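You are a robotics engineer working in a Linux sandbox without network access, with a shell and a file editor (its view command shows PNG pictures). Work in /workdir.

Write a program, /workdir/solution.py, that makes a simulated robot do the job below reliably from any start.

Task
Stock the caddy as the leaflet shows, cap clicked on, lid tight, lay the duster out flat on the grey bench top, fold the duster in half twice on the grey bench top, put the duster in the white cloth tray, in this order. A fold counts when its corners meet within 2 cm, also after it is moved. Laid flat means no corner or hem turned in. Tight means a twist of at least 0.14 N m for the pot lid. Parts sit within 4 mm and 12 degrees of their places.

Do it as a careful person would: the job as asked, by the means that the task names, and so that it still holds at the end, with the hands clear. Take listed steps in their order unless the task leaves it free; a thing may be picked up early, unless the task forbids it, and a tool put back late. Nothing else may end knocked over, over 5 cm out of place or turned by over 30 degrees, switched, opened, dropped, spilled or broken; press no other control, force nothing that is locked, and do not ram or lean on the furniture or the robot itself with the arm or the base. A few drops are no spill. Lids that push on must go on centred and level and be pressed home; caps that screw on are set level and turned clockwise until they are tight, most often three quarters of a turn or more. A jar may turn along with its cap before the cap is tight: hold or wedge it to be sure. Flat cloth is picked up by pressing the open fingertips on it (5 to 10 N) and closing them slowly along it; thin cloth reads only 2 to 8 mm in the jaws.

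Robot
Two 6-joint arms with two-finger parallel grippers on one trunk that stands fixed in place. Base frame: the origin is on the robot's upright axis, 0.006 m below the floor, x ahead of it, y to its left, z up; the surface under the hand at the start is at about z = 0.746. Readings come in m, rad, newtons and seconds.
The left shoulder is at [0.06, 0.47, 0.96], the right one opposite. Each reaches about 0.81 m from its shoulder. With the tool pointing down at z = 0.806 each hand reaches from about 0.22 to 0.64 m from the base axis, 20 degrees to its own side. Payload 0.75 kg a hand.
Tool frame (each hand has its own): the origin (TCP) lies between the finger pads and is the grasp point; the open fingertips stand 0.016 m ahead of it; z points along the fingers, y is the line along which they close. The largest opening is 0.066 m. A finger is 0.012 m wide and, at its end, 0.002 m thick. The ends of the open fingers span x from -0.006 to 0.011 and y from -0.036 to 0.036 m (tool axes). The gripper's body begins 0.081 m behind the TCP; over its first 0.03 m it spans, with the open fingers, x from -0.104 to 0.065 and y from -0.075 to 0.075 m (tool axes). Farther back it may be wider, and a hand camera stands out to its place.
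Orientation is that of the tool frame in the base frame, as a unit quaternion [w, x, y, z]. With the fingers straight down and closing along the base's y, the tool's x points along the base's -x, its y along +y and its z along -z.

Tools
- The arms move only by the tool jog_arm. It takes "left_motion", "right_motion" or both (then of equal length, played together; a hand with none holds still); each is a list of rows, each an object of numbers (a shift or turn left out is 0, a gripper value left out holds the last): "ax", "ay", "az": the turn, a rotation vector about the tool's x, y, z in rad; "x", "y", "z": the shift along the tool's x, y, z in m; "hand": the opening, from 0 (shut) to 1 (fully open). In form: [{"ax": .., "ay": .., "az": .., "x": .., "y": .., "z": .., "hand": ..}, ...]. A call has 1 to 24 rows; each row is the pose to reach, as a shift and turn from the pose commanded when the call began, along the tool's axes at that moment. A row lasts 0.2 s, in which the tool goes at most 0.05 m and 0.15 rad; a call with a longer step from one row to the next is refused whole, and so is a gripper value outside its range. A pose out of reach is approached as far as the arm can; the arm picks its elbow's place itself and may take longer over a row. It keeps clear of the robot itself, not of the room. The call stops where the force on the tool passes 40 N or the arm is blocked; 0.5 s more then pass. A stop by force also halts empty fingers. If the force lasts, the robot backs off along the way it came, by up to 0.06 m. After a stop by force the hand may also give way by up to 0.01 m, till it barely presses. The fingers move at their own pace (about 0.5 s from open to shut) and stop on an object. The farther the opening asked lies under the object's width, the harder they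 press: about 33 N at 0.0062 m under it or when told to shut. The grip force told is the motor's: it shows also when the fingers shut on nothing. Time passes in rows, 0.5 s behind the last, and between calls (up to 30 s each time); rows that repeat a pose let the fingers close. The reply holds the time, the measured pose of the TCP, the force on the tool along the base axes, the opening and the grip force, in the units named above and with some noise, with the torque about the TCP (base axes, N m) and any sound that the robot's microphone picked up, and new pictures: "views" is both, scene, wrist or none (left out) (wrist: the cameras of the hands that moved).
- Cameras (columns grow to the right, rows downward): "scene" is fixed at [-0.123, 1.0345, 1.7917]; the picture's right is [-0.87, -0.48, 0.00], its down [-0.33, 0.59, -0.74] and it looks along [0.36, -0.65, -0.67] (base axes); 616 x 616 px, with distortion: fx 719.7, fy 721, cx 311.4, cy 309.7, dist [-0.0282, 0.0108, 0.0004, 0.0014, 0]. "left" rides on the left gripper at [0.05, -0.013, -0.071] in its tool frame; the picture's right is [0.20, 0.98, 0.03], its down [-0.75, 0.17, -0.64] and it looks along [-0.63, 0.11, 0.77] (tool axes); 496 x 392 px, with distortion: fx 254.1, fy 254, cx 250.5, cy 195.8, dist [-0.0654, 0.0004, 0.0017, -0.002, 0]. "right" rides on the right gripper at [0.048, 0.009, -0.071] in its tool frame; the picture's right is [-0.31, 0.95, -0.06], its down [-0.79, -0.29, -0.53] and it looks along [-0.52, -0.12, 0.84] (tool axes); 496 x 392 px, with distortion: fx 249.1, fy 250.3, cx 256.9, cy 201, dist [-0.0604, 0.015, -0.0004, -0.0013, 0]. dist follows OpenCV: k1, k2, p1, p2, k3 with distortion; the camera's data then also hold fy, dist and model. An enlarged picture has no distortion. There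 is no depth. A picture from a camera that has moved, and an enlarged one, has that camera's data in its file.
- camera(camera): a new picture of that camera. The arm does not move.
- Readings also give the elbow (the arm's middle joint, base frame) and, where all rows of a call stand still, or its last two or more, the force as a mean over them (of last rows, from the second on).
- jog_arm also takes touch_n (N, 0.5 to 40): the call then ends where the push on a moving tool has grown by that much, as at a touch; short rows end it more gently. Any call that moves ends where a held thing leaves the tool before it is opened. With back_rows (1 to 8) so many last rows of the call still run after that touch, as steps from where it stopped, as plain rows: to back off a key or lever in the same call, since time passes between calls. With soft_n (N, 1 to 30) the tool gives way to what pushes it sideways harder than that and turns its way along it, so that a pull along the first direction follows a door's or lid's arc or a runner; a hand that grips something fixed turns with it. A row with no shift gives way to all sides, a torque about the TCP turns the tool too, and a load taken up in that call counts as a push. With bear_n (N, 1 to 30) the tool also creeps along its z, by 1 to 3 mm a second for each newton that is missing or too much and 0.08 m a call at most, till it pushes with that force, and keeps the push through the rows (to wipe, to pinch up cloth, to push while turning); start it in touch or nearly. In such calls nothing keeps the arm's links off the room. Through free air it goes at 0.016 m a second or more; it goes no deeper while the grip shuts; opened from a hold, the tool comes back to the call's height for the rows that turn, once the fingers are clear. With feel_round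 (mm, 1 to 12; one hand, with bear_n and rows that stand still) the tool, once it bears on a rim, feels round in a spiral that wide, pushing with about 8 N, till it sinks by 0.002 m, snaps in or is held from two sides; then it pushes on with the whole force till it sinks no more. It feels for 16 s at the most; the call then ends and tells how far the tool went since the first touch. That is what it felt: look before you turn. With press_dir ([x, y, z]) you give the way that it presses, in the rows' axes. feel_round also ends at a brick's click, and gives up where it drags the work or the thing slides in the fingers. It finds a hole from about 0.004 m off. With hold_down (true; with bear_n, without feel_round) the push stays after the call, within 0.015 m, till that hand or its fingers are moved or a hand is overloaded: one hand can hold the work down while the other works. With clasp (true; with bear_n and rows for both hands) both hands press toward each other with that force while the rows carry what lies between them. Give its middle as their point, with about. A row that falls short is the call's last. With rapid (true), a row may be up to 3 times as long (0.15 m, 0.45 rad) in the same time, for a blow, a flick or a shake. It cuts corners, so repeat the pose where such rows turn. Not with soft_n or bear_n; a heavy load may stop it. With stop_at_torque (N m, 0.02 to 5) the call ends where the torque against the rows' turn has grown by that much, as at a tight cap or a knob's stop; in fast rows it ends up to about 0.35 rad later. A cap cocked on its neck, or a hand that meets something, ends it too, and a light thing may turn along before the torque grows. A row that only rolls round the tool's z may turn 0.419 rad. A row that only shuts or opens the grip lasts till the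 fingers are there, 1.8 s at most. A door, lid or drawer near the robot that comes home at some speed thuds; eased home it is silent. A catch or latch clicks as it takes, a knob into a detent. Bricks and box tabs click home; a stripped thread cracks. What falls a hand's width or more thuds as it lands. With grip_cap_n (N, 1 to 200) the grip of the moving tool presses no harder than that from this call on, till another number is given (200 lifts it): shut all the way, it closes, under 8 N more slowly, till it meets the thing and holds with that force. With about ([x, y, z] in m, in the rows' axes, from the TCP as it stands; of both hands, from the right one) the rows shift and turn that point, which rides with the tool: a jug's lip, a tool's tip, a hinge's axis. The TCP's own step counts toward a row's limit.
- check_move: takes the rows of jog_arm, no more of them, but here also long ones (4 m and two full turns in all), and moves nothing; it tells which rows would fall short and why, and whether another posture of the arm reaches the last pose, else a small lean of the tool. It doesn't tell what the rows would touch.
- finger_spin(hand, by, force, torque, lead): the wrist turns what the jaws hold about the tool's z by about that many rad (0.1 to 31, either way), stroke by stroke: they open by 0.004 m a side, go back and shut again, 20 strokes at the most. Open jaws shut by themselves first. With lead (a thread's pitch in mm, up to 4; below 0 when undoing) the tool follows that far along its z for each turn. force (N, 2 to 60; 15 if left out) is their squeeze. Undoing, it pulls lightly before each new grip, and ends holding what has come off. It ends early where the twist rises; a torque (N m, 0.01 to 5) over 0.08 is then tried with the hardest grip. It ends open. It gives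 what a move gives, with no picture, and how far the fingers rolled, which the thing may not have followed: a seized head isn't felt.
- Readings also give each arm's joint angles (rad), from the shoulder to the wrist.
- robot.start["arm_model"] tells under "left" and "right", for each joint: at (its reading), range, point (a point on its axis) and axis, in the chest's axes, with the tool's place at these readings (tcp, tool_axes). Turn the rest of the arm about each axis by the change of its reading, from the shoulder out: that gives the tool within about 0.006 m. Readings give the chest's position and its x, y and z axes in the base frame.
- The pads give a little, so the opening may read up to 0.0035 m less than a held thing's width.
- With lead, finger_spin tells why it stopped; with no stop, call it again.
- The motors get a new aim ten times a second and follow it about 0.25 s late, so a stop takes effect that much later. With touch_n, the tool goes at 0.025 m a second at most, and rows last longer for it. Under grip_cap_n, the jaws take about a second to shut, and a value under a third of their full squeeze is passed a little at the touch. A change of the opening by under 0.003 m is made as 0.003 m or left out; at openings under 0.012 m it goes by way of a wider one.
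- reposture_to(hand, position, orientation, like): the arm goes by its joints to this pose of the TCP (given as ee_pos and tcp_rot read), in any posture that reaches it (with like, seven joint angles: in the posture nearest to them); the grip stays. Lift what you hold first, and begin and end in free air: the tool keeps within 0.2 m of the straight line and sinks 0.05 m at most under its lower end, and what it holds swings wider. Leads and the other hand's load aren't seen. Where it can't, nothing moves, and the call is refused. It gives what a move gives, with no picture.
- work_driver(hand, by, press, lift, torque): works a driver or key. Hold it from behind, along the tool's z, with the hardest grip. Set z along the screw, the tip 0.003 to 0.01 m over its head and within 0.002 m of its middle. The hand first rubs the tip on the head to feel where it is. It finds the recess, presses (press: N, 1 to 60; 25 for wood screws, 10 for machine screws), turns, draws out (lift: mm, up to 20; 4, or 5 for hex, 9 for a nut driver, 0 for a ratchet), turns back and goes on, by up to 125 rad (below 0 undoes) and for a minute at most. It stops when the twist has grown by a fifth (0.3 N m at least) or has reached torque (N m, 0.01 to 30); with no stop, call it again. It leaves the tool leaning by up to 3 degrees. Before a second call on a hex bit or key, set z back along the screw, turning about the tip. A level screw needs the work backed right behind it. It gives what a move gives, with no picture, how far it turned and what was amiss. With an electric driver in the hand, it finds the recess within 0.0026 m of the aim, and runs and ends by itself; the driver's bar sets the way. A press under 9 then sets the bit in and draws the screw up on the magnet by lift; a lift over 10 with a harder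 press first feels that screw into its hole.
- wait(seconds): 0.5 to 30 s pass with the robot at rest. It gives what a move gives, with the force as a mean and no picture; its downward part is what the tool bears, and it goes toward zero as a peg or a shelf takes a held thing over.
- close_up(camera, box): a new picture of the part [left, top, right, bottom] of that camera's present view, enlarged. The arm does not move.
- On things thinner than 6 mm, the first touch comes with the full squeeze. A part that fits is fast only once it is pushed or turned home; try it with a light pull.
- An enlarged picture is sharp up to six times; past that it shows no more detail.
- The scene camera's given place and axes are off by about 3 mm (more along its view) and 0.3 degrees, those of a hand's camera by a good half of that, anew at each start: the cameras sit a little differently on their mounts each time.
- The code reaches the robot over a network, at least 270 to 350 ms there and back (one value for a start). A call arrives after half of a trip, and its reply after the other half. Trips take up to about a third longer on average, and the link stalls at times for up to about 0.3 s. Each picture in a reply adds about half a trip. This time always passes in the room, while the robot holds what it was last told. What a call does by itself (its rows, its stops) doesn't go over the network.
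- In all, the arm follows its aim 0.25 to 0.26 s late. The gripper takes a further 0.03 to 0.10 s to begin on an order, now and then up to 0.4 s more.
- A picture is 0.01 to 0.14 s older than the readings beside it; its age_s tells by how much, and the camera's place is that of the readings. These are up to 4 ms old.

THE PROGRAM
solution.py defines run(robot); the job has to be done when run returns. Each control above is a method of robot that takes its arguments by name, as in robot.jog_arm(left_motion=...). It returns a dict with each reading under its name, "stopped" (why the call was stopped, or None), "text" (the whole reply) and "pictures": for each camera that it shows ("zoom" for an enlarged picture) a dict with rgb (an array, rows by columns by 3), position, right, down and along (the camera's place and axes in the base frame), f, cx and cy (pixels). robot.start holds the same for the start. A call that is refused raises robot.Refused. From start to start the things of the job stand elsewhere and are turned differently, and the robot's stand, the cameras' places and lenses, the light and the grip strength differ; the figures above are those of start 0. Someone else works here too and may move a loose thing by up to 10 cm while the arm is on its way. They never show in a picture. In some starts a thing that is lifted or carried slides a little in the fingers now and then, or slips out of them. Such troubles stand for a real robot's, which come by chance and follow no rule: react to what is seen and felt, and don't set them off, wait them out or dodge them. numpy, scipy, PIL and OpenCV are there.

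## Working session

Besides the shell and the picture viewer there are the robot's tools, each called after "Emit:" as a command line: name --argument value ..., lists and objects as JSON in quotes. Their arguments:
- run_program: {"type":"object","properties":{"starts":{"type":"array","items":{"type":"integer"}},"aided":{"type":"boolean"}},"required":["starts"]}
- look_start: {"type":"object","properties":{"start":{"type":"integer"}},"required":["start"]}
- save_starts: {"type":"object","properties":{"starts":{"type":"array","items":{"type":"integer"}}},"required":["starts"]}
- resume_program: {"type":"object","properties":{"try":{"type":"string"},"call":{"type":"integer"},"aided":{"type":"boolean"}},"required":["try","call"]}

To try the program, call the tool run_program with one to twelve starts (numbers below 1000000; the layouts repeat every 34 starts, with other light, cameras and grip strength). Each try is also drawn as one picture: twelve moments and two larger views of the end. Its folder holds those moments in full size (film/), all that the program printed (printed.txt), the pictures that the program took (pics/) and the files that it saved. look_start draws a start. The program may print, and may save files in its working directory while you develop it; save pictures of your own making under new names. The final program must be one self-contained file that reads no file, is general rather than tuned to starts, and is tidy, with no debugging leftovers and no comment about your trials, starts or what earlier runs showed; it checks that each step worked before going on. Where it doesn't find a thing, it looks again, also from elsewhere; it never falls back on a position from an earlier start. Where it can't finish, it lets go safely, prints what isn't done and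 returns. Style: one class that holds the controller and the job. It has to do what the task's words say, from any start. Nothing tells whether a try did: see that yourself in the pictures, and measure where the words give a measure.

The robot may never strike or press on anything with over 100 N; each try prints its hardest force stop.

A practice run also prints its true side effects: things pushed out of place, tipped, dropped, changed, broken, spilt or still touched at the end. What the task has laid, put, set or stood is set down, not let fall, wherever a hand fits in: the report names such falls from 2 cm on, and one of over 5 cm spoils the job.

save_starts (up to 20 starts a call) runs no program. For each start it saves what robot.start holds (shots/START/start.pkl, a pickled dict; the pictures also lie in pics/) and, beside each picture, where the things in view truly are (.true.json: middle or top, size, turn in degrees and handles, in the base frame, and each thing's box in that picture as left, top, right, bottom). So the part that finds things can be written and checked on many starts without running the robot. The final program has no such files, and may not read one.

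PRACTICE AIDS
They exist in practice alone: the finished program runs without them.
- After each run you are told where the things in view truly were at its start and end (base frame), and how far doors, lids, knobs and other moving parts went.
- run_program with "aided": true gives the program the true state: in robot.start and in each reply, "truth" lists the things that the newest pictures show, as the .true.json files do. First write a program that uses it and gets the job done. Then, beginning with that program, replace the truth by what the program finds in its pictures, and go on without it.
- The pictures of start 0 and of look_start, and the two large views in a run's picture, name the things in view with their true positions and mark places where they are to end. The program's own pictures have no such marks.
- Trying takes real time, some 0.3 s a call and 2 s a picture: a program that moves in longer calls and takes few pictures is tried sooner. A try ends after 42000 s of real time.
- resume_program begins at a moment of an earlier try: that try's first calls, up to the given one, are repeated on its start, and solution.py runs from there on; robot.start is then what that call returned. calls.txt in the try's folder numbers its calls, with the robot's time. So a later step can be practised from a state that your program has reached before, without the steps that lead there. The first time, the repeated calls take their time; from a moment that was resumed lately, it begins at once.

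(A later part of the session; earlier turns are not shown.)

```bash
cd /workdir && cat > tmp/p1.py <<'E'
from dev.util import *
j=state('095_start50','cal');V=views('095_start50')
t=carry(inverse(j.to_true()),np.array(j.true('pot')['centre']));t[2]=j.level;print(t,{n:j.place[n][:2,3] for n in j.place},j.bench_margin(t),bearing(j.place['leaflet'][:,0]),j.true('leaflet'),j.true('bench'))
ims=[]
for n,e in V.items():
    if 115<n<200 and e[1]['control']=='camera':
        v=load(e);p=project(v,t[None]+.05*UP)[0]
        print(n,e[1]['args'],p,j.on_leaflet(v,t[None]+.05*UP))
        if (p>0).all() and (p<v['image'].shape[1::-1]).all():
            im=bgr(v['image']);cv2.circle(im,tuple(p.astype(int)),30,(255,0,255));ims.append(cv2.resize(im,(496,392)));print('   ',[(round(s,2),f[:2,3]) for s,f in j.guesses('pot',v,j.work_area(.004))])
cv2.imwrite('tmp/o.png',np.hstack(ims[:3]))
E
python tmp/p1.py
```

```text
[0.33 0.37 0.75] {'caddy': array([0.61, 0.26]), 'leaflet': array([0.76, 0.11]), 'duster': array([ 0.54, -0.08]), 'tray': array([ 0.65, -0.3 ]), 'rest': array([ 0.39, -0.35]), 'lid': array([ 0.37, -0.04]), 'cap': array([0.45, 0.19]), 'can': array([0.37, 0.16]), 'oil': array([0.65, 0.01])} 0.03329920739398857 -1.6562418660978186 {'name': 'leaflet', 'centre': [0.846, 0.104, 0.881], 'size': [0.42, 0.193, 0.265], 'yaw': -95.0, 'tilt': 0, 'foot_top_z': [0.749, 1.014]} {'name': 'grey bench top', 'top': [0.604, -0.064, 0.749], 'size': [1.18, 0.68], 'yaw': -93.0}
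122 {'camera': 'scene'} [305.2  456.69] [False]
    [(np.float32(0.54), array([0.63, 0.27])), (np.float32(0.46), array([ 0.44, -0.07])), (np.float32(0.45), array([ 0.43, -0.29])), (np.float32(0.44), array([ 0.34, -0.28])), (np.float32(0.42), array([0.55, 0.04])), (np.float32(0.39), array([0.45, 0.02])), (np.float32(0.33), array([ 0.55, -0.14])), (np.float32(0.32), array([ 0.36, -0.4 ])), (np.float32(0.26), array([ 0.31, -0.38])), (np.float32(0.14), array([0.33, 0.36]))]
125 {'camera': 'right'} [1050.58 -744.15] [False]
127 {'camera': 'right'} [633.   101.59] [False]
129 {'camera': 'left'} [576.4  -15.66] [False]
132 {'camera': 'right'} [ 5.96e+07 -1.54e+08] [False]
134 {'camera': 'left'} [ 699.08 -377.68] [False]
137 {'camera': 'left'} [ 487.34 -113.4 ] [False]
139 {'camera': 'right'} [ 8.38e+07 -1.52e+08] [False]
141 {'camera': 'right'} [777.96 -64.07] [False]
146 {'camera': 'scene'} [305.2  456.69] [False]
    [(np.float32(0.55), array([0.63, 0.27])), (np.float32(0.46), array([ 0.44, -0.07])), (np.float32(0.45), array([ 0.43, -0.29])), (np.float32(0.43), array([ 0.34, -0.28])), (np.float32(0.43), array([0.55, 0.04])), (np.float32(0.39), array([0.45, 0.02])), (np.float32(0.34), array([ 0.36, -0.4 ])), (np.float32(0.33), array([ 0.55, -0.14])), (np.float32(0.26), array([ 0.31, -0.38])), (np.float32(0.14), array([0.33, 0.36]))]
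149 {'camera': 'right'} [1020.74 -717.08] [False]
151 {'camera': 'right'} [629.97 100.69] [False]
153 {'camera': 'left'} [585.5  -19.72] [False]
155 {'camera': 'right'} [ 5.88e+07 -1.54e+08] [False]
157 {'camera': 'left'} [ 700.78 -360.19] [False]
159 {'camera': 'left'} [ 485.31 -115.86] [False]
161 {'camera': 'right'} [ 8.42e+07 -1.52e+08] [False]
163 {'camera': 'right'} [783.91 -64.43] [False]
168 {'camera': 'scene'} [305.2  456.69] [False]
    [(np.float32(0.54), array([0.63, 0.27])), (np.float32(0.46), array([ 0.43, -0.29])), (np.float32(0.46), array([ 0.44, -0.07])), (np.float32(0.43), array([ 0.34, -0.28])), (np.float32(0.42), array([0.55, 0.04])), (np.float32(0.38), array([0.45, 0.02])), (np.float32(0.34), array([ 0.36, -0.4 ])), (np.float32(0.33), array([ 0.55, -0.14])), (np.float32(0.26), array([ 0.31, -0.38])), (np.float32(0.13), array([0.33, 0.37]))]
171 {'camera': 'right'} [1048.58 -763.13] [False]
174 {'camera': 'right'} [632.23 101.48] [False]
176 {'camera': 'left'} [572.01 -10.44] [False]
178 {'camera': 'right'} [ 5.97e+07 -1.54e+08] [False]
180 {'camera': 'left'} [ 722.58 -396.02] [False]
182 {'camera': 'left'} [ 485.06 -111.99] [False]
184 {'camera': 'right'} [ 8.52e+07 -1.51e+08] [False]
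186 {'camera': 'right'} [801.02 -74.24] [False]
191 {'camera': 'scene'} [305.2  456.69] [False]
    [(np.float32(0.53), array([0.63, 0.27])), (np.float32(0.46), array([ 0.44, -0.07])), (np.float32(0.46), array([ 0.43, -0.29])), (np.float32(0.43), array([ 0.34, -0.28])), (np.float32(0.43), array([0.55, 0.04])), (np.float32(0.39), array([0.45, 0.02])), (np.float32(0.34), array([ 0.36, -0.4 ])), (np.float32(0.33), array([ 0.55, -0.14])), (np.float32(0.26), array([ 0.31, -0.38])), (np.float32(0.14), array([0.33, 0.36]))]
194 {'camera': 'right'} [1025.16 -738.84] [False]
197 {'camera': 'right'} [630.56 107.15] [False]
199 {'camera': 'left'} [573.66 -16.05] [False]
```

View /workdir/tmp/o.png

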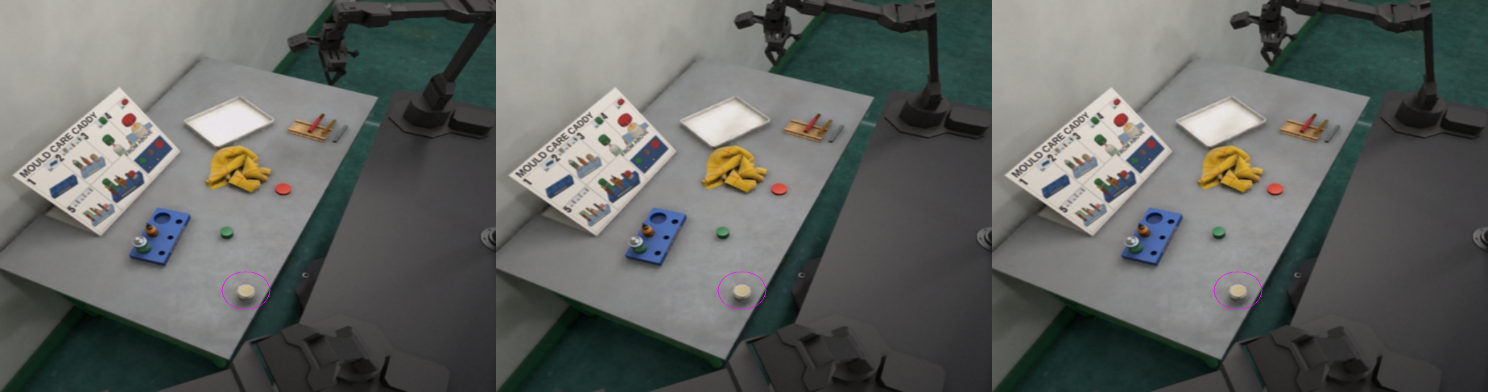

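```bash
cd /workdir && python dev/show.py make_view tint agreement likely_poses outline_of round_outline 2>/dev/null | head -150; ls shots | wc -l; ls shots/50/pics; cat > tmp/p2.py <<'E'
from dev.util import *
import os
for r in sorted(glob.glob('runs/09[35]_start*')):
    r=r[5:]
    try: j=state(r,'cal')
    except Exception: continue
    V=views(r)
    t=carry(inverse(j.to_true()),np.array(j.true('pot')['centre']));t[2]=j.level
    out=[]
    for n,e in V.items():
        if 4<n<60 and e[1]['args']['camera']=='scene':
            v=load(e);p=project(v,level_grid(t+.05*UP,.008,.002).reshape(-1,3));h=np.median(sample(v['hsv'],p),0)
            if h[2]>.5: out.append(f"{e[1]['control'][1]}:{h[0]:.0f}/{h[1]:.2f}/{h[2]:.2f}")
    print(r,t[:2],' '.join(out[-4:]))
E
python tmp/p2.py
```

```text
def make_view(picture, frame, grey):
    """A picture freed of distortion and scaled so that the bench is about (1, 1, 1)."""
    lens = np.array([[picture["f"], 0, picture["cx"]],
                     [0, picture.get("fy", picture["f"]), picture["cy"]], [0, 0, 1]])
    image = np.ascontiguousarray(picture["rgb"])
    if "dist" in picture:
        image = cv2.undistort(image, lens, np.array(picture["dist"], float))
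    image = cv2.GaussianBlur((image / grey).astype(np.float32), (0, 0), 0.8)
    return {"frame": frame, "eye": frame[:3, 3], "lens": lens, "image": image,
            "hsv": cv2.cvtColor(image, cv2.COLOR_RGB2HSV), "size": np.array(image.shape[1::-1])}
def tint(view, colour):
    """How well each pixel fits a colour, from 0 to 1."""
    if colour not in view:
        hue, saturation, value = cv2.split(view["hsv"])
        if colour == "black":
            share = ramp(value, 0.48, 0.34) * ramp(saturation * value, 0.14, 0.08)
        elif colour == "light":
            share = 2 * np.clip(value * (1 - saturation) - 0.8, 0, 1)
        elif colour == "grey":
            share = ramp(value, 0.45, 0.62) * ramp(saturation, 0.2, 0.1)
        elif colour == "slate":
            share = ramp(value, 0.08, 0.16) * ramp(value, 1.25, 1.05) * ramp(saturation, 0.3, 0.15)
        else:
            middle, spread, least = HUES[colour]
            saturation = saturation + 0.3 * np.maximum(value - 1.5, 0)
            share = (ramp(np.abs((hue - middle + 180) % 360 - 180), spread + 4, spread - 4)
                     * ramp(saturation, least - 0.07, least + 0.07) * ramp(saturation * value, 0.03, 0.08))
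            if colour == "blue":
                share = share * saturation * value
                strong = share[share > 0.15]
                share = np.minimum(share / (np.percentile(strong, 80) if strong.size > 30 else 1.0), 1.2)
        view[colour] = share.astype(np.float32)
    return view[colour]
def agreement(view, outline, frames, gap):
    """For each of some like poses, how well an outline lies on edges with its colours inside."""
    eye, scores = carry(inverse(frames[0]), view["eye"]), [np.zeros((len(frames), 1))]
    shown = [np.ones((len(frames), 1))]
    gap = max(gap, 1.2 * length(eye) / view["lens"][0, 0])
    for points, directions, colour in outline(eye):
        across = gap * unit(np.cross(eye - points, directions))
        inner, outer = (project(view, side @ frames[:, :3, :3].transpose(0, 2, 1) + frames[:, None, :3, 3])
                        for side in (points + across, points - across))
        score = contrast(sample(view["image"], inner), sample(view["image"], outer))
        if colour != "any":
            score *= sample(tint(view, colour), inner)
        if colour in HUES:
            score *= 1 - 0.7 * sample(tint(view, colour), outer)
        shown.append(in_picture(view, inner) & in_picture(view, outer))
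        scores.append(score * shown[-1])
    return np.hstack(scores).mean(1) / max(np.hstack(shown)[0].mean(), 0.7)
def likely_poses(view, outline, centres, yaws, gap):
    """The poses, the best first, at which an outline has its colours inside and not outside."""
    tiles = np.unique(np.round(centres[:, 0] / 0.1) * 1000 + np.round(centres[:, 1] / 0.1), return_inverse=True)[1]
    found = []
    for tile, yaw in itertools.product(np.unique(tiles), yaws):
        spots, rotation = centres[tiles == tile], about_z(yaw)
        eye = (view["eye"] - spots.mean(0)) @ rotation
        edges = outline(eye)
        stride = max(1, sum(len(edge[0]) for edge in edges) // 45)
        scores = []
        for points, directions, colour in edges:
            across = gap * unit(np.cross(eye - points, directions))
            pixels = [project(view, spots[:, None] + side[::stride] @ rotation.T)
                      for side in (points + across, points - across)]
            inner, outer = (sample(view["image"] if colour == "any" else tint(view, colour), side) for side in pixels)
            step = 3 * length(inner - outer) if colour == "any" else inner - outer
            scores.append(np.clip(step * (3 if colour in ("light", "blue") else 1), -1, 1)
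                          * in_picture(view, pixels[0]) * in_picture(view, pixels[1]))
        score = np.hstack(scores).mean(1) if scores else np.zeros(1)
        found.append((score.max(), pose(rotation, spots[score.argmax()])))
    distinct = []
    for score, frame in sorted(found, key=lambda entry: -entry[0])[:200]:
        if all(length(frame[:3, 3] - other[:3, 3]) > 0.025 for _, other in distinct):
            distinct.append((score, frame))
    return distinct
def outline_of(name, close=False):
    """The function that gives a thing's edges for a place of the eye."""
    if close and name == "rod":
        return lambda eye: [(points, directions, "any") for points, directions, _ in bar_outline(name, eye)]
    if close and name in BANDS:
        return lambda eye: close_outline(name, eye)
    if name in BANDS:
        return lambda eye: band_outline(BANDS[name], eye)
    if name in BARS:
        return lambda eye: bar_outline(name, eye)
    if name == "caddy":
        return caddy_outline
    if name == "leaflet":
        board = np.array([EX, unit(LEAFLET_RISE), 0 * UP])
        edges = (frame_outline((box_corners((0.138, 0.069, 0)) + [0.13, 0.0655, 0]) @ board, "blue") * 2
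                 + frame_outline(box_corners((LEAFLET_WIDTH, length(LEAFLET_RISE), 0)) @ board
                                 + LEAFLET_RISE / 2, "any"))
    elif name == "tray":
        edges = frame_outline(box_corners(TRAY_SIZE), "light")
    else:
        edges = frame_outline(box_corners(REST_PLATE), "wood") + [
            edge for side in (-1, 1) for edge in frame_outline(box_corners(REST_RAIL) + side * RAIL_AT * EX, "any")[1::2]]
    return lambda eye: edges
78
000_left.json
000_left.png
000_left.true.json
000_right.json
000_right.png
000_right.true.json
000_scene.json
000_scene.png
000_scene.true.json
093_start10 [0.37 0.06] l:38/0.65/1.49 a:38/0.58/1.49 l:38/0.65/1.49 l:38/0.65/1.49
093_start12 [0.31 0.21] a:36/0.65/1.37 l:35/0.66/1.41 l:35/0.66/1.41 l:35/0.66/1.41
093_start13 [0.39 0.15] a:39/0.71/1.21 l:38/0.72/1.26 l:38/0.72/1.26 a:38/0.70/1.18
093_start14 [ 0.33 -0.07] a:33/0.73/1.36 a:33/0.73/1.36 a:33/0.74/1.36 l:32/0.75/1.42
093_start2 [0.56 0.27] l:36/0.79/1.32 l:36/0.79/1.31 l:36/0.79/1.31 l:36/0.79/1.31
093_start28 [0.56 0.09] a:37/0.60/1.32 l:37/0.62/1.38 l:37/0.62/1.38 a:38/0.61/1.31
093_start30 [0.56 0.03] a:38/0.75/1.37 l:38/0.77/1.38 l:38/0.78/1.38 l:38/0.78/1.38
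093_start32 [0.44 0.02] l:37/0.65/1.14 l:37/0.65/1.14 l:37/0.65/1.14 a:37/0.63/1.23
093_start33 [0.31 0.15] l:32/0.58/1.50 l:32/0.58/1.50 l:32/0.58/1.50 a:32/0.57/1.48
093_start5 [0.33 0.01] l:31/0.40/1.36 l:31/0.40/1.36 l:31/0.40/1.36 a:32/0.39/1.31
093_start6 [0.33 0.16] a:39/0.80/1.34 l:38/0.82/1.37 l:38/0.82/1.37 l:38/0.82/1.37
095_start35 [0.38 0.13] a:39/0.60/1.29 l:38/0.62/1.34 l:38/0.62/1.34 a:39/0.60/1.28
095_start37 [0.32 0.14] a:36/0.48/1.37 a:36/0.48/1.38 l:36/0.49/1.42 a:36/0.48/1.37
095_start38 [0.44 0.5 ] l:39/0.65/1.34 a:39/0.64/1.35 l:39/0.65/1.34 l:39/0.65/1.34
095_start41 [0.48 0.26] a:39/0.81/1.49 a:38/0.35/0.51 a:39/0.82/1.45 l:39/0.87/1.46
095_start42 [0.42 0.26] a:36/0.75/1.49 l:35/0.75/1.50 l:35/0.75/1.50 a:35/0.75/1.50
095_start45 [0.4  0.18] l:39/0.47/1.59 l:39/0.46/1.59 a:41/0.43/1.53 a:41/0.43/1.53
095_start49 [0.52 0.18] l:36/0.72/1.65 l:36/0.72/1.65 a:36/0.67/1.62 l:36/0.72/1.65
095_start50 [0.33 0.37] a:43/0.27/1.30 a:43/0.27/1.30 a:43/0.27/1.30 a:43/0.27/1.30
095_start51 [0.47 0.02] l:35/0.68/1.65 l:35/0.68/1.65 l:35/0.68/1.65 a:35/0.66/1.62
095_start52 [0.51 0.34] a:35/0.59/1.23 l:34/0.60/1.25 l:35/0.60/1.25 a:35/0.59/1.24
095_start53 [0.34 0.21] 
095_start54 [0.38 0.14] l:36/0.44/1.39 l:36/0.43/1.39 l:36/0.43/1.39 a:38/0.40/1.34
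```

```bash
cd /workdir && sed -n 300,530p src/60_stock.py; sed -n '/seat lid/,/MARK tight/p' runs/095_start42/notes.txt | cut -c1-150 | head -70
```

```text
        spot = self.place[name][:3, 3]
        hand = self.nearer_hand(spot)
        if self.hover(hand, spot, 0.25):
            self.sight(hand, name)
        self.drag(name, 0.05 * unit(flat(SHOULDER[hand] - spot)))

    # ------------------------------------------------------------ stocking

    def track_caddy(self, view):
        """Correct the caddy's place by a hand's close view, or failing that by the scene camera."""
        for view in itertools.chain([view], map(self.look, ["scene"], [self.caddy_corners(margin=0.04)])):
            for reach, angle in [(0.005, 0.0), (0.014, 0.0), (0.014, -0.15), (0.014, -0.3)]:
                guess = hinge(about_z(angle), self.seat("pot")[:3, 3]) @ self.place["caddy"]
                frame, shares, _ = fit_pose([view], caddy_outline, guess, np.array([0, 0, 5, 1, 1, 0]) * reach,
                                            np.geomspace(reach, 0.001, 6))
                self.note('track', shares, self.caddy_fits(view, frame, shares[0], 8 * reach), (frame - self.place["caddy"])[:3, 3] * 1000, self.miss("caddy", frame))  #D
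                if self.caddy_fits(view, frame, shares[0], 8 * reach):
                    return self.move_caddy(frame)
            self.draw(view, caddy_outline, frame, 'track')  #D
        self.lost["caddy"] = self.place["caddy"][:3, 3]
        raise RuntimeError("the caddy is not where it was")

    def check_load(self, hand):
        """Measure how a part sits in the hand, and where the caddy under it stands."""
        name = self.held[hand][0]
        points = np.vstack([self.extent(name, self.load_pose(hand), 0.008),
                            carry(self.seat(name, CADDY_SIZE[2]), box_corners((0.06, 0.06, 0)))])
        views = [self.look(hand, points), self.look("scene", points)]
        guess, pivot = self.load_pose(hand), GRIP_AT[name] * UP
        self.track_caddy(views[0])
        spread = np.array([0.015, 0.05, 0.05 * (name in BARS), 0.002, 0.001, 0.003])
        score, frame = self.fit_load(views, name, guess, pivot)
        self.note('load', name, 'polish', score, (frame - guess)[:3, 3] * 1000)  #D
        frame, found, _ = fit_pose(views, outline_of(name, True), frame, spread / 2, (0.0012, 0.0007), pivot)
        self.note('   fit', found, (frame - guess)[:3, 3] * 1000, np.degrees(turn_vector((inverse(guess) @ frame)[:3, :3])), self.miss(name, frame))  #D
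        for view in views: self.draw(view, [outline_of(name), caddy_outline], [frame, self.place["caddy"]], 'held_' + name)  #D
        self.held[hand] = (name, inverse(self.tool(hand)) @ frame)

    def upright(self, hand, name):
        """The tool pose near the present one that has the load upright at its seat."""
        frame = self.load_pose(hand)
        return pose(swing(frame[:3, 2], UP) @ frame[:3, :3], self.seat(name)[:3, 3]) @ inverse(self.held[hand][1])

    def foot_height(self, hand):
        return self.load_pose(hand)[2, 3] - self.level

    def enter(self, hand, name, aside):
        """Lower a part past the rim, stirring it if it stands on that; gives whether it went in."""
        _, home, rim, _ = SEATS[name]
        tool = shifted(self.upright(hand, name), aside + (rim - home) * UP)
        for gap in (0.008, 0.0035):
            if gap > 0.005 or self.foot_height(hand) > rim + gap + 0.001:
                self.approach(hand, tool, (gap,))
        self.note('over', (self.load_pose(hand) - self.seat(name, rim))[:3, 3] * 1000, self.q[hand])  #D
        self.slide(hand, shifted(tool, -0.004 * UP), 0.003, touching=True)
        for radius in (0.0025, 0.0035, 0.0045, 0.006, 0.0):
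            self.note('down', (self.load_pose(hand) - self.seat(name, rim))[:3, 3] * 1000, self.force(hand))  #D
            if self.foot_height(hand) < rim - 0.0025:
                return True
            if radius:
                self.stir(hand, radius)
        return False

    def sink(self, hand, name):
        """Lower a part that has entered; gives whether it got home without leaning over."""
        _, home, rim, _ = SEATS[name]
        urge, stalls = 0.0, 0
        while stalls < 4:
            before = self.foot_height(hand)
            goal = max(before - (0.005 if before > rim - 0.006 else 0.009), home - 0.002)
            self.slide(hand, shifted(self.upright(hand, name), (goal - home - urge) * UP), 0.005, touching=True)
            self.note('sink', (self.load_pose(hand) - self.seat(name))[:3, 3] * 1000, self.force(hand))  #D
            height = self.foot_height(hand)
            if length(flat((self.load_pose(hand) - self.seat(name))[:3, 3])) > 0.003 + 0.25 * (rim - height):
                return False
            if height < home + 0.002 or name == "cap":
                break
            urge = np.clip(urge + 0.6 * (height - goal), 0.0, 0.005)
            if height > before - 0.002:
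                stalls += 1
                self.stir(hand, 0.003)
        if stalls and name in BARS and self.foot_height(hand) < home + 0.004:
            self.check_load(hand)
            return self.load_pose(hand)[2, 2] > np.cos(0.12) and length((self.load_pose(hand) - self.seat(name))[:3, 3]) < 0.014
        return name == "cap" or self.foot_height(hand) < home + 0.004

    def fit_in(self, hand):
        """Bring the held part home in the caddy."""
        name = self.held[hand][0]
        hole, home, rim, clear = SEATS[name]
        placing = self.best_placing(hand, self.held[hand], self.seat(name), ("caddy", hole))
        if not placing:
            return self.put_aside(hand)
        self.travel(hand, self.posture(hand, shifted(placing[1], (clear - home + 0.03) * UP)))
        self.clicked = False
        for attempt in range(7):
            self.slide(hand, shifted(self.upright(hand, name), (rim - home + 0.012 + 0.006 * (name == "cap")) * UP), 0.012)
            self.check_load(hand)
            if self.load_pose(hand)[2, 2] < np.cos(0.15):
                return self.slide(hand, shifted(self.tool(hand), 0.025 * UP))
            if self.enter(hand, name, 0.002 * (attempt > 1) * heading(attempt * 2.4)) and self.sink(hand, name):
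                break
            self.slide(hand, shifted(self.tool(hand), (rim + 0.005 - self.foot_height(hand)) * UP), 0.008, touching=True)
        else:
            raise RuntimeError(f"the {name} doesn't go in")
        if name == "cap":
            for force in (10, 18, 24, 28):
                self.push(hand, force)
                if self.clicked:
                    break
            if not self.clicked and self.foot_height(hand) > home - 0.001:
                self.note('NO SNAP', (self.load_pose(hand) - self.seat(name))[:3, 3] * 1000)  #D
                raise RuntimeError("the cap doesn't click on")
        self.place[name] = self.load_pose(hand)
        self.seated.append(name)
        self.let_go(hand)

    def caddy_views(self):
        """Ever new views of the caddy and what stands in it."""
        points = np.vstack([self.caddy_corners(margin=0.01), self.caddy_corners() + 0.09 * UP])
        self.park(points)
        yield self.look("scene", points)
        for yaw in (-0.5, 0.5):
            if self.hover(self.stocker, points.mean(0), 0.3, yaw):
                yield self.look(self.stocker, points)

    def check_seat(self, name):
        """Look whether a part that the hand has let go of sits in its place."""
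        def outline(eye):
            return [(points[shown], directions[shown], colour) for points, directions, colour in outline_of(name, True)(eye)
                    for shown in [points[:, 2] > CADDY_SIZE[2] + 0.002 - SEATS[name][1]] if shown.any()]

        for view in self.caddy_views():
            self.track_caddy(view)
            score, frame = polish([view], outline, self.seat(name), [0.02, 0.02, 0.4 * (name in BARS), 0.001, 0.001, 0.002], 0 * UP)
            self.note('seat', name, score, (frame - self.seat(name))[:3, 3] * 1000, np.degrees(np.arccos(frame[2, 2])), self.miss(name, self.seat(name)))  #D
            self.draw(view, outline, frame, 'seat_' + name)  #D
            if score > {"rod": 0.47, "stone": 0.4, "oil": 0.35}.get(name, 0.25):
                return
        self.seated.remove(name)
        self.lost[name] = self.lost["caddy"] = self.place.pop(name)[:3, 3]
        raise RuntimeError(f"the {name} didn't stay in its place")

    def lid_stroke(self, hand):
        """Tool poses that turn the lid clockwise, as far and as upright as there is room for."""
        frame, options = self.seat("lid"), []
        way = bearing(frame[:3, 3] - SHOULDER[hand])
        for lean in (0.0, 0.15, 0.3, 0.45, 0.6, 0.75, 0.9):
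            runs, last = [[]], None
            for yaw in np.arange(2.6, -2.6, -0.1):
                tool = pose(about_z(way + yaw), frame[:3, 3]) @ inverse(grip_of(0.006, lean))
                q = self.posture(hand, tool)
                if last is not None and np.abs(q - last).max() > 0.35:
                    runs.append([])
                if self.ease(hand, tool, 0.058, ("lid", "pot"), None, (0.025, 0.055), 0.002) is None or q[1] > JOINT_HIGH[1] - 0.03:
                    runs.append([])
                else:
                    runs[-1].append(tool)
                last = q
            stroke = max(runs, key=len)
            bend = min((self.posture(hand, tool)[2] for tool in stroke[len(stroke) // 2:][:1]), default=0.0)
            options.append((min(len(stroke), 16) + 9 * (len(stroke) > 4) - 10 * lean - 8 * max(0.0, 0.85 - bend), stroke))
        stroke = max(options, key=lambda option: option[0])[1]
        if len(stroke) < 4:
            raise RuntimeError("there is no room to turn the lid")
        return stroke[max(0, len(stroke) // 2 - 10):][:20]

    def wedged(self, hand, tools, tilts):
        """Postures that tilt the pot, held by its lid, in its hole."""
        pivot = self.seat("pot", 0.018)[:3, 3]
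        return [self.posture(hand, shifted(hinge(turn(unit(flat(tool[:3, 0])) * tilt), pivot) @ tool, 0.0176 * abs(tilt) * UP))
                for tool, tilt in zip(tools, np.broadcast_to(tilts, len(tools)))]

    def twist(self, hand, stroke, force, tilt=0.0):
        """Turn the lid by one stroke; gives the twist that is felt at its end.

        The pot is kept from turning along by pressing it down, or more firmly by
        tilting it so that it wedges in its hole.
        """
        def aims(tools, parts):
            path = self.wedged(hand, tools, tilt * np.array(parts))
            return {hand: self.lead(hand, path) + [self.strain(hand, q, force * part) for q, part in zip(path, parts)]}

        self.approach(hand, stroke[0], (0.016, 0.005, 0.0))
        self.set_jaws(hand, 0.0)
        if not self.holds(hand, "lid"):
            raise RuntimeError("the jaws missed the lid")
        self.play(aims(stroke[:1] * 4, (0.25, 0.5, 0.75, 1.0)))
        stopped = self.play(aims(stroke, [1.0] * len(stroke)), stop_at_torque=0.24)["stopped"] or ""
        felt = 0.24 if "torque" in stopped else self.now[hand + "_moment"][2]
        self.note('twist', force, tilt, felt, self.force(hand), self.now[hand + '_moment'], self.width(hand), self.now[hand + '_grasp_force'])  #D
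        end = np.argmax([tool[:3, 1] @ self.tool(hand)[:3, 1] for tool in stroke])
        self.play(aims([stroke[end]] * 3, (0.6, 0.2, 0.0)))
        self.set_jaws(hand, 0.058)
        raised = [shifted(tool, 0.05 * UP) for tool in stroke[end::-1]]
        self.follow({hand: self.straight_path(hand, stroke[end], raised[0]) + self.straight_path(hand, raised[0], raised[-1])})
        view = self.look(hand, self.extent("pot", margin=0.035))
        self.note('REL', [(self.true(n)['yaw'], self.true(n)['tilt'], self.true(n)['centre'][2]) for n in ('lid', 'pot', 'caddy') if self.true(n)])  #D
        self.track_caddy(view)
        return felt

    def tighten_lid(self):
        """Run the lid down its thread, then turn it against the wedged pot till it resists."""
        hand, tilt, firm = self.stocker, 0.19, 0
        stroke = inverse(pose(np.eye(3), self.seat("lid")[:3, 3])) @ self.lid_stroke(hand)
        self.note('stroke', len(stroke), np.arccos(-stroke[0][2, 2]))  #D

        def here(tools):
            return [shifted(tool, self.seat("lid")[:3, 3]) for tool in tools]

        self.travel(hand, self.posture(hand, shifted(here(stroke)[0], 0.05 * UP)), 0.058)
        self.track_caddy(self.look(hand, self.extent("pot", margin=0.035)))
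        while self.lid_turn < 9.0:
            self.twist(hand, here(stroke), 12.0 if self.lid_turn else 7.0)
            self.lid_turn += 0.1 * (len(stroke) - 1)
        ways = [(side, [between(stroke[i], stroke[i + 3], part) for part in np.linspace(0, 1, 10)])
                for side in (-1, 1) for i in range(len(stroke) - 3)]
        side, stroke = max(ways, key=lambda way: min(
            min(joint_room(q), 0.2) + 20 * min(self.clearance(hand, q, 0.046, ("lid", "pot")), 0.012) - 0.03 * way[0]
            for q in self.wedged(hand, here(way[1][::3]), 0.26 * way[0])))
        self.slide(hand, shifted(here(stroke)[0], 0.05 * UP))
        for _ in range(14):
            before = self.place["caddy"]
            felt = self.twist(hand, here(stroke), 6.0, side * tilt)
            dragged = before[:3, 1] @ self.place["caddy"][:3, 0] < -0.07
            firm += int(felt > 0.21) + int(felt > 0.34) + int(dragged)
            if firm >= 2:
                return
            tilt = min(tilt + 0.02 * (felt <= 0.21 and not dragged), 0.32)
        raise RuntimeError("the lid doesn't get tight")
[179 301.7] seat lid 0.7415 [ 0.08  0.54 -0.2 ] 0.7906 ('vs truth', [1.0, -0.7, -1.3], 155.0, 0)
[179 301.7] stroke 5 0.45
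[181 305.6] track [0.17] True [ 0.12 -0.62  0.  ] ('vs truth', [0.1, -0.7, 0.0], -72.0, 0)
[187 316.2] twist 7.0 0.0 0.07 [-4.5  2.3  6.4] [0.0, -0.2, 0.07] 0.0454 21.3
[191 321.9] REL [(132.0, 0, 0.807), (49.0, 0, 0.779), (-72.0, 0, 0.761)]
[191 321.9] track [0.19] True [0.01 0.13 0.  ] ('vs truth', [0.1, -0.5, 0.0], -72.0, 0)
[197 332.8] twist 12.0 0.0 0.02 [ 5.2 -2.7 14.9] [0.13, -0.01, 0.02] 0.0461 20.9
[201 338.6] REL [(110.0, 0, 0.807), (49.0, 0, 0.779), (-72.0, 0, 0.761)]
[201 338.6] track [0.19] True [ 0.02 -0.17  0.  ] ('vs truth', [0.1, -0.7, 0.0], -72.0, 0)
[207 349.1] twist 12.0 0.0 0.04 [ 0.6 -0.5 12.9] [0.07, -0.24, 0.04] 0.0459 20.9
[211 355.1] REL [(87.0, 0, 0.806), (47.0, 0, 0.779), (-72.0, 0, 0.761)]
[211 355.1] track [0.19] True [0.05 0.3  0.  ] ('vs truth', [0.2, -0.4, 0.0], -72.0, 0)
[217 365.2] twist 12.0 0.0 0.07 [-2.   1.5 14. ] [0.1, -0.44, 0.07] 0.0454 20.9
[221 371.0] REL [(64.0, 0, 0.806), (45.0, 0, 0.779), (-72.0, 0, 0.761)]
[221 371.0] track [0.19] True [-0.13  0.02 -0.  ] ('vs truth', [0.0, -0.4, -0.0], -72.0, 0)
[227 381.7] twist 12.0 0.0 0.04 [-2.9  1.6 13.4] [-0.01, -0.24, 0.04] 0.0458 21.2
[231 387.6] REL [(41.0, 0, 0.806), (45.0, 0, 0.779), (-72.0, 0, 0.761)]
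[231 387.6] track [0.2] True [-0.17 -0.15  0.  ] ('vs truth', [-0.1, -0.5, 0.0], -72.0, 0)
[237 399.1] twist 12.0 0.0 0.06 [-1.8  1.6 13.8] [-0.04, -0.23, 0.06] 0.0462 21.6
[241 404.5] REL [(18.0, 0, 0.806), (45.0, 0, 0.779), (-72.0, 0, 0.761)]
[241 404.5] track [0.2] True [ 0.12 -0.18  0.  ] ('vs truth', [-0.0, -0.7, 0.0], -72.0, 0)
[247 415.4] twist 12.0 0.0 0.06 [-3.6  2.4 15.3] [-0.06, -0.17, 0.06] 0.0461 21.0
[251 421.2] REL [(-5.0, 0, 0.806), (47.0, 0, 0.779), (-72.0, 0, 0.761)]
[251 421.2] track [0.19] True [ 0.28 -0.02  0.  ] ('vs truth', [0.3, -0.7, 0.0], -72.0, 0)
[257 431.9] twist 12.0 0.0 0.05 [-1.2  0.4 12. ] [0.12, -0.33, 0.05] 0.0456 21.2
[261 437.7] REL [(-27.0, 0, 0.805), (47.0, 0, 0.779), (-72.0, 0, 0.761)]
[261 437.7] track [0.19] True [-0.31  0.36  0.  ] ('vs truth', [-0.0, -0.4, 0.0], -72.0, 0)
[267 448.6] twist 12.0 0.0 0.05 [-1.1 -0.1 14.3] [-0.03, -0.21, 0.05] 0.0458 20.7
[271 454.3] REL [(-51.0, 0, 0.805), (45.0, 0, 0.779), (-72.0, 0, 0.761)]
[271 454.3] track [0.21] True [ 0.03 -0.34  0.  ] ('vs truth', [-0.0, -0.7, 0.0], -72.0, 0)
[277 465.0] twist 12.0 0.0 0.07 [-1.1  0.6 11.5] [-0.01, -0.29, 0.07] 0.0458 20.8
[281 470.8] REL [(-75.0, 0, 0.805), (44.0, 0, 0.779), (-72.0, 0, 0.761)]
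[281 470.8] track [0.18] True [-0.12  0.36  0.  ] ('vs truth', [-0.1, -0.3, 0.0], -72.0, 0)
[287 481.5] twist 12.0 0.0 0.07 [-2.5  0.6 15.1] [0.02, -0.23, 0.07] 0.0461 21.2
[291 487.1] REL [(-99.0, 0, 0.805), (44.0, 0, 0.779), (-72.0, 0, 0.761)]
[291 487.1] track [0.19] True [ 0.12 -0.16  0.  ] ('vs truth', [-0.0, -0.5, 0.0], -72.0, 0)
[297 497.7] twist 12.0 0.0 0.05 [-1.7  0.8 14. ] [0.02, -0.32, 0.05] 0.0459 21.0
[301 503.5] REL [(-121.0, 0, 0.805), (43.0, 0, 0.779), (-72.0, 0, 0.761)]
[301 503.5] track [0.19] True [0.   0.15 0.  ] ('vs truth', [-0.0, -0.3, 0.0], -72.0, 0)
[307 514.1] twist 12.0 0.0 0.03 [ 0.1 -1.2 13.9] [-0.01, -0.17, 0.03] 0.0456 20.9
[311 520.0] REL [(-144.0, 0, 0.804), (43.0, 0, 0.779), (-72.0, 0, 0.761)]
[311 520.0] track [0.21] True [-0.31 -0.16  0.  ] ('vs truth', [-0.3, -0.5, 0.0], -72.0, 0)
[317 530.5] twist 12.0 0.0 0.09 [-2.7  0.9 13.6] [-0.07, -0.33, 0.09] 0.0458 21.0
[321 536.3] REL [(-167.0, 0, 0.804), (42.0, 0, 0.779), (-72.0, 0, 0.761)]
[321 536.3] track [0.18] True [ 0.31 -0.13  0.  ] ('vs truth', [-0.0, -0.6, 0.0], -72.0, 0)
[327 547.2] twist 12.0 0.0 0.07 [-1.9  1.1 15.3] [0.04, -0.24, 0.07] 0.0462 21.0
[331 553.0] REL [(170.0, 0, 0.804), (41.0, 0, 0.779), (-72.0, 0, 0.761)]
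[331 553.0] track [0.19] True [-0.14  0.32  0.  ] ('vs truth', [-0.1, -0.3, 0.0], -72.0, 0)
[337 563.6] twist 12.0 0.0 0.13 [-4.   3.  11.4] [0.01, -0.4, 0.13] 0.0461 21.3
[341 569.4] REL [(148.0, 0, 0.804), (39.0, 0, 0.779), (-72.0, 0, 0.761)]
[341 569.4] track [0.18] True [-0.33 -0.24  0.  ] ('vs truth', [-0.5, -0.5, 0.0], -72.0, 0)
[347 580.1] twist 12.0 0.0 0.06 [-5.4  3.2 12.2] [0.01, -0.32, 0.06] 0.0454 20.7
[351 585.9] REL [(125.0, 0, 0.804), (38.0, 0, 0.779), (-72.0, 0, 0.761)]
[351 585.9] track [0.19] True [0.41 0.04 0.  ] ('vs truth', [-0.1, -0.5, 0.0], -72.0, 0)
[357 596.8] twist 12.0 0.0 0.03 [-1.8  0.8 14.8] [-0.03, -0.2, 0.03] 0.0458 20.8
[361 602.6] REL [(101.0, 0, 0.804), (39.0, 0, 0.779), (-72.0, 0, 0.761)]
[361 602.6] track [0.19] True [-0.02  0.06  0.  ] ('vs truth', [0.9, -0.4, 0.0], -72.0, 0)
[367 613.2] twist 12.0 0.0 0.08 [-2.4  0.8 13.3] [0.02, -0.28, 0.08] 0.0462 21.4
[371 619.0] REL [(80.0, 0, 0.803), (40.0, 0, 0.779), (-72.0, 0, 0.761)]
[371 619.0] track [0.19] True [-0.53 -0.14 -0.  ] ('vs truth', [0.4, -0.6, -0.0], -72.0, 0)
[377 629.6] twist 12.0 0.0 0.21 [-2.1  1.  13.3] [0.02, -0.32, 0.21] 0.0461 21.5
[381 635.4] REL [(58.0, 0, 0.803), (28.0, 0, 0.779), (-73.0, 0, 0.761)]
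[381 635.4] track [0.2] True [0.36 0.1  0.  ] ('vs truth', [0.7, -0.5, 0.0], -73.0, 0)
[387 645.8] twist 12.0 0.0 0.2 [-3.8  2.8 16.8] [0.03, -0.23, 0.2] 0.0456 21.3
[391 651.6] REL [(35.0, 0, 0.803), (5.0, 0, 0.779), (-73.0, 0, 0.761)]
[391 651.6] track [0.18] True [-0.34  0.06  0.  ] ('vs truth', [0.4, -0.4, 0.0], -73.0, 0)
[397 662.5] twist 12.0 0.0 0.17 [-3.   1.6 15.4] [0.02, -0.39, 0.17] 0.0458 21.1
[401 668.1] REL [(12.0, 0, 0.803), (-10.0, 0, 0.779), (-73.0, 0, 0.761)]
[401 668.1] track [0.19] True [ 0.03 -0.09  0.  ] ('vs truth', [0.4, -0.5, 0.0], -73.0, 0)
[407 678.7] twist 12.0 0.0 0.15 [-3.2  1.1 14.5] [0.02, -0.23, 0.15] 0.0462 21.3
```

```bash
cd /workdir && python - <<'E'
from dev.ed import *
sub('src/10_head.py','"yellow": (42, 21, 0.3)','"yellow": (42, 21, 0.21)',1)
sub('src/90_job.py','self.survey([name], near)','self.survey([name], near, 9 + 5 * self.mishaps)',1)
sub('src/50_find.py','def survey(self, names, near, limit=9):','def survey(self, names, near, limit):',1)
sub('src/60_stock.py','''        hold = self.best_hold(hand, (name, grip))
        if not hold:
            raise RuntimeError(f"the {name} can't be taken this way")
''','''        for grip in [shifted(grip, back * UP) for back in (0.0, 0.001, 0.002)]:
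            hold = self.best_hold(hand, (name, grip))
            if hold:
                break
        else:
            raise RuntimeError(f"the {name} can't be taken this way")
''',1)
E
grep -n '"yellow"' src/*.py; cat tmp/tr.py; python tmp/gap.py '095*'; sed -n '/cloth track/,/MARK turned/p' runs/095_start51/notes.txt | cut -c1-260
```

```text
src/10_head.py:78:         "pot": [(0.017, 0.052, 0.052, "yellow", False, True)],
src/10_head.py:88:        "orange": (28, 19, 0.38), "yellow": (42, 21, 0.21), "wood": (34, 24, 0.2), "brass": (42, 21, 0.56),
"""tr.py RUN from to : true corners and fingertips at pictures"""
from dev.util import *
r=sys.argv[1];j=state(r,'site');log=pickle.load(open(glob.glob(f'runs/{r}')[0]+'/log.pkl','rb'));T=inverse(j.to_true());last=None
f=lambda p:'%4d%5d%4d'%tuple(np.round((p-j.level*UP)*1000))
for e in log:
    if int(sys.argv[2])<=e['n']<=int(sys.argv[3]):
        d=[t for t in e['reply'].get('truth',[]) if t['name']=='duster']
        if d:
            s=' |'.join(f(p) for p in carry(T,np.array(d[0]['own_corners'])))
            if s!=last: print(e['n'],s,'  tips',' |'.join(f(carry(e['tool'][h],TIPS)) for h in HANDS))
            last=s
095_start38 t522(1.73:9,-1,9 2.09:0,3,4) t526(2.06:3,2,8 2.16:2,2,4) t530(1.82:1,0,7 2.06:1,2,4) 
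    537 [357 141 361 136 d6] -3,-1,-2 -18,20,-2 
    548 [355 141 364 132 d5] -1,3,-1 20,17,-1 t575(2.11:-3,-2,2 2.1:-) 
    588 [182 144 186 145 d10] max 35 14,-9,10 -6,2,1 -15,5,1 8,1,6 
    603 [180 144 185 147 d8] max 32 11,10,10 -4,-5,1 -8,-12,1 2,8,7 
    613 [185 147 181 138 d11] max 32 -1,15,10 2,-7,1 5,-15,1 -5,7,6 
    627 [169 137 175 142 d15] max 14 0,-6,15 0,2,5 -1,-3,12 3,6,16
095_start42 t700(2.12:3,-4,13 2.05:-1,6,2) t704(1.93:3,0,13 2.07:0,5,2) t708(1.9:2,-5,13 1.99:3,4,2) 
    715 [354 135 359 133 d5] 11,3,4 13,4,4
095_start49 t549(1.96:-3,-7,1 1.18:-26,25,7) t556(1.97:-3,-7,1 1.16:-27,27,8) t563(1.96:-4,-7,1 1.15:-27,27,9) t567(2.03:-6,-4,1 2.0:-19,-3,9) t571(2.03:-6,-2,1 1.96:-22,-6,8) 
    578 [362 139 360 136 d6] 7,2,-5 -3,-1,0 
    589 [369 139 342 137 d9] 0,5,-4 1,-5,0 t616(1.01:-3,-8,1 1.21:-) 
    629 [190 143 190 146 d13] max 35 12,-10,19 -10,3,1 -12,8,2 10,-2,11 
    644 [186 145 191 145 d9] max 32 10,9,18 -4,-8,1 -9,-9,2 2,9,10 
    654 [187 148 187 150 d10] max 32 -2,13,18 5,-8,1 3,-13,2 -5,7,9 
    667 [184 139 177 137 d15] max 21 -5,-6,29 0,2,15 -4,-1,22 11,5,29
095_start51 t511(2.08:0,-2,1 2.07:-3,5,4) t515(2.11:0,-2,1 2.08:0,4,4) t519(2.1:1,-2,1 2.04:0,2,3) 
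    526 [361 135 356 134 d8] 39,-18,1 10,12,-5 
    536 [358 136 359 136 d6] -15,-41,1 14,-9,-4 t563(2.05:-2,-4,1 2.19:-) 
    577 [176 146 180 143 d13] max 42 -5,-27,6 -11,7,15 8,7,25 7,12,1 
    592 [168 147 182 139 d14] max 42 23,-16,7 -12,-8,11 -3,13,20 -7,11,1 
    601 [169 147 179 143 d11] max 44 27,9,2 -1,-15,12 -12,6,19 -12,0,1 
    614 [176 138 170 154 d20] max 39 22,0,8 -6,-10,13 -17,-1,5 1,12,5
095_start52 t643(2.07:-1,-6,8 2.09:0,5,7) t647(2.05:-4,-4,8 2.08:0,1,7) t651(1.79:-4,-6,8 2.07:0,2,7) 
    658 [358 134 359 140 d9] 10,3,-1 15,-2,2 
    668 [359 135 358 141 d9] 3,9,-1 10,10,1 
    678 [358 135 356 142 d8] -3,10,-1 2,14,1 
    715 [322 140 328 129 d11] -4,3,-1 6,12,2 
    724 [288 140 359 155 d53] -4,2,-1 6,13,1 
    733 [302 138 360 149 d47] -3,4,-2 8,12,1
095_start53 t857(1.17:6,47,22 1.98:-4,14,6) t864(1.17:6,47,21 1.98:-1,12,6) t871(1.17:6,47,21 1.98:-2,12,6) t875(1.34:15,17,21 2.07:-2,6,6) t879(1.18:14,20,20 2.04:-2,7,6) 
    886 [364 139 362 135 d11] -17,10,3 -13,17,-2 
    896 [363 139 361 137 d11] 11,17,3 14,14,-3 t923(1.65:-7,-1,1 1.56:-) 
    936 [189 145 188 137 d7] max 40 6,0,12 -2,3,1 -19,3,2 16,-7,15 
    952 [187 150 190 134 d12] max 40 -2,6,12 -2,-5,1 6,-19,2 -1,18,16 
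    965 [182 140 178 134 d10] max 35 -6,-8,10 -2,8,5 -5,-11,9 15,11,27
095_start54 t522(1.91:0,-1,2 1.99:0,1,1) t526(1.91:0,0,2 2.18:1,2,1) t530(1.74:-2,0,3 1.71:1,1,1) 
    537 [352 137 363 129 d15] -6,-1,-2 -15,-6,0 
    547 [352 138 364 134 d7] -2,6,-2 -10,14,0 t574(1.69:-9,1,7 2.12:-) 
    587 [169 141 188 133 d19] max 16 3,2,16 -7,1,5 0,-8,6 3,5,9 
    596 [171 129 188 133 d20] max 16 4,2,16 -7,2,4 -2,-9,6 5,5,8 
    605 [186 133 171 137 d19] max 16 4,1,14 -6,2,3 -2,-8,5 5,3,7 
    614 [170 145 187 130 d17] max 16 3,3,15 -6,0,3 0,-8,5 3,5,7 
    631 [173 146 188 132 d27] max 16 -3,3,13 2,-7,2 8,3,5 -7,1,6 
    645 [171 139 176 131 d15] max 14 -1,2,17 -2,-6,6 7,-2,9 -3,6,10
[511 966.6] cloth track [2.08, 2.07] [366. 167.] [ 370. -192.] 0.359 [[558, 143, 69], [556, -148, 78], [367, -187, 4], [366, 165, 1]]
[515 971.4] cloth track [2.11, 2.08] [375.03 166.49] [ 366.97 -191.49] 0.3581 [[462, 143, 58], [449, -160, 68], [366, -187, 4], [375, 164, 1]]
[519 975.0] cloth track [2.1, 2.04] [373.98 163.46] [ 365.02 -193.46] 0.357 [[433, 139, 33], [412, -161, 44], [365, -191, 3], [375, 161, 1]]
[521 979.6]    SNAP down [[401, 134, 2], [382, -168, 2], [359, -195, 4], [364, 152, 1]] [0.0024, 0.0031] [7, 4]
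[526 987.4] cloth area 0.495 sides [361. 135. 356. 134.] dent 8 | (0.5, 20) [[386, 129, 2], [352, -188, 3], [342, -200, 8], [347, 147, 1]] ('GAP', [42, 16, 318, 347, 331, 335])
[526 987.4] MARK seen real 1610 cpu 51
[526 987.4] folding place 0.0471 [0.48 0.  ] 0.0
[526 987.4] SWIVEL 1.0 0.11
[528 995.6] aim left [-0.9   1.43] 1.0
[529 995.6] aim right [-0.38  0.74] 1.0
[536 1011.8] cloth area 0.5 sides [358. 136. 359. 136.] dent 6 | (0.49, 19) [[621, 41, 2], [304, 40, 3], [290, 49, 7], [636, 82, 1]] ('GAP', [43, 17, 317, 347, 331, 334])
[536 1011.8] MARK seen real 1658 cpu 53
[536 1011.8] folding place 0.0471 [0.48 0.  ] 0.0
[536 1011.8] MARK turned real 1659 cpu 54
[563 1069.2] cloth track [2.05, 2.19] [623.86  84.98] [654.21 -54.63] 0.1429 [[606, 41, 2], [464, 55, 173], [460, 56, 189], [621, 80, 1]]
[565 1075.5]    SNAP right [[606, 40, 2], [594, 64, 39], [611, 63, 47], [620, 80, 1]] 0.0024 79 [-7.8 -3.   3.1]
[569 1082.3]    SNAP left [[606, 40, 3], [597, 68, 38], [614, 67, 47], [620, 80, 1]] 0.0024 165 [-1.9  2.3  2.6]
[577 1101.5] cloth area 0.261 sides [176. 146. 180. 143.] dent 13 | (0.25, 34) [[606, 44, 6], [600, 79, 15], [620, 79, 25], [619, 84, 1]] ('GAP', [42, 22, 36, 24, 42, 24])
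[577 1101.5] MARK seen real 1896 cpu 56
[577 1101.5] MARK folded real 1896 cpu 56
[580 1106.4] tray 1.137 ('vs truth', [6.0, 0.9, 0.5], -95.0, 0) 84.8384
[583 1112.8] cloth area 0.259 sides [173. 145. 181. 144.] dent 13 | (0.25, 34) [[606, 44, 6], [600, 79, 15], [620, 79, 25], [619, 84, 1]] ('GAP', [42, 22, 36, 24, 42, 24])
[585 1117.5] aim right [9.46 5.02] 1.0
[592 1131.3] cloth area 0.253 sides [168. 147. 182. 139.] dent 14 | (0.25, 33) [[430, -1, 7], [394, 7, 11], [403, 28, 20], [399, 26, 1]] ('GAP', [41, 24, 37, 19, 41, 22])
[594 1135.4] aim right [ 0.66 -0.08] 1.0
[601 1148.8] cloth area 0.254 sides [169. 147. 179. 143.] dent 11 | (0.26, 33) [[384, -33, 2], [355, -58, 12], [344, -36, 19], [344, -42, 1]] ('GAP', [41, 25, 39, 18, 43, 22])
[601 1148.8] tow -0.0076 [array([ 0.48, -0.1 ]), array([ 0.59, -0.22]), array([ 0.7 , -0.34]), array([ 0.65, -0.5 ])] lean 0.42
[603 1153.0] aim right [3.5 3. ] 1.0
[607 1161.7] pinch right 0.056 3.0 0.0031 [ 3.1  2.5 -3.6] [-1.72 -3.06  1.92] [ 482.75 -100.56] lean 0.4311
[608 1161.7]    SNAP gripped [[381, -42, 2], [355, -69, 13], [343, -48, 22], [341, -53, 1]] [0.066, 0.0031] [286, 6]
[614 1177.7] cloth area 0.254 sides [176. 138. 170. 154.] dent 20 | (0.27, 32) [[642, -336, 8], [614, -347, 13], [603, -338, 5], [621, -324, 5]] ('GAP', [24, 16, 30, 22, 39, 25])
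[614 1177.7] in tray -0.0072
[614 1177.7] MARK away real 2127 cpu 60
[614 1177.7] MARK end real 2127 cpu 60
```

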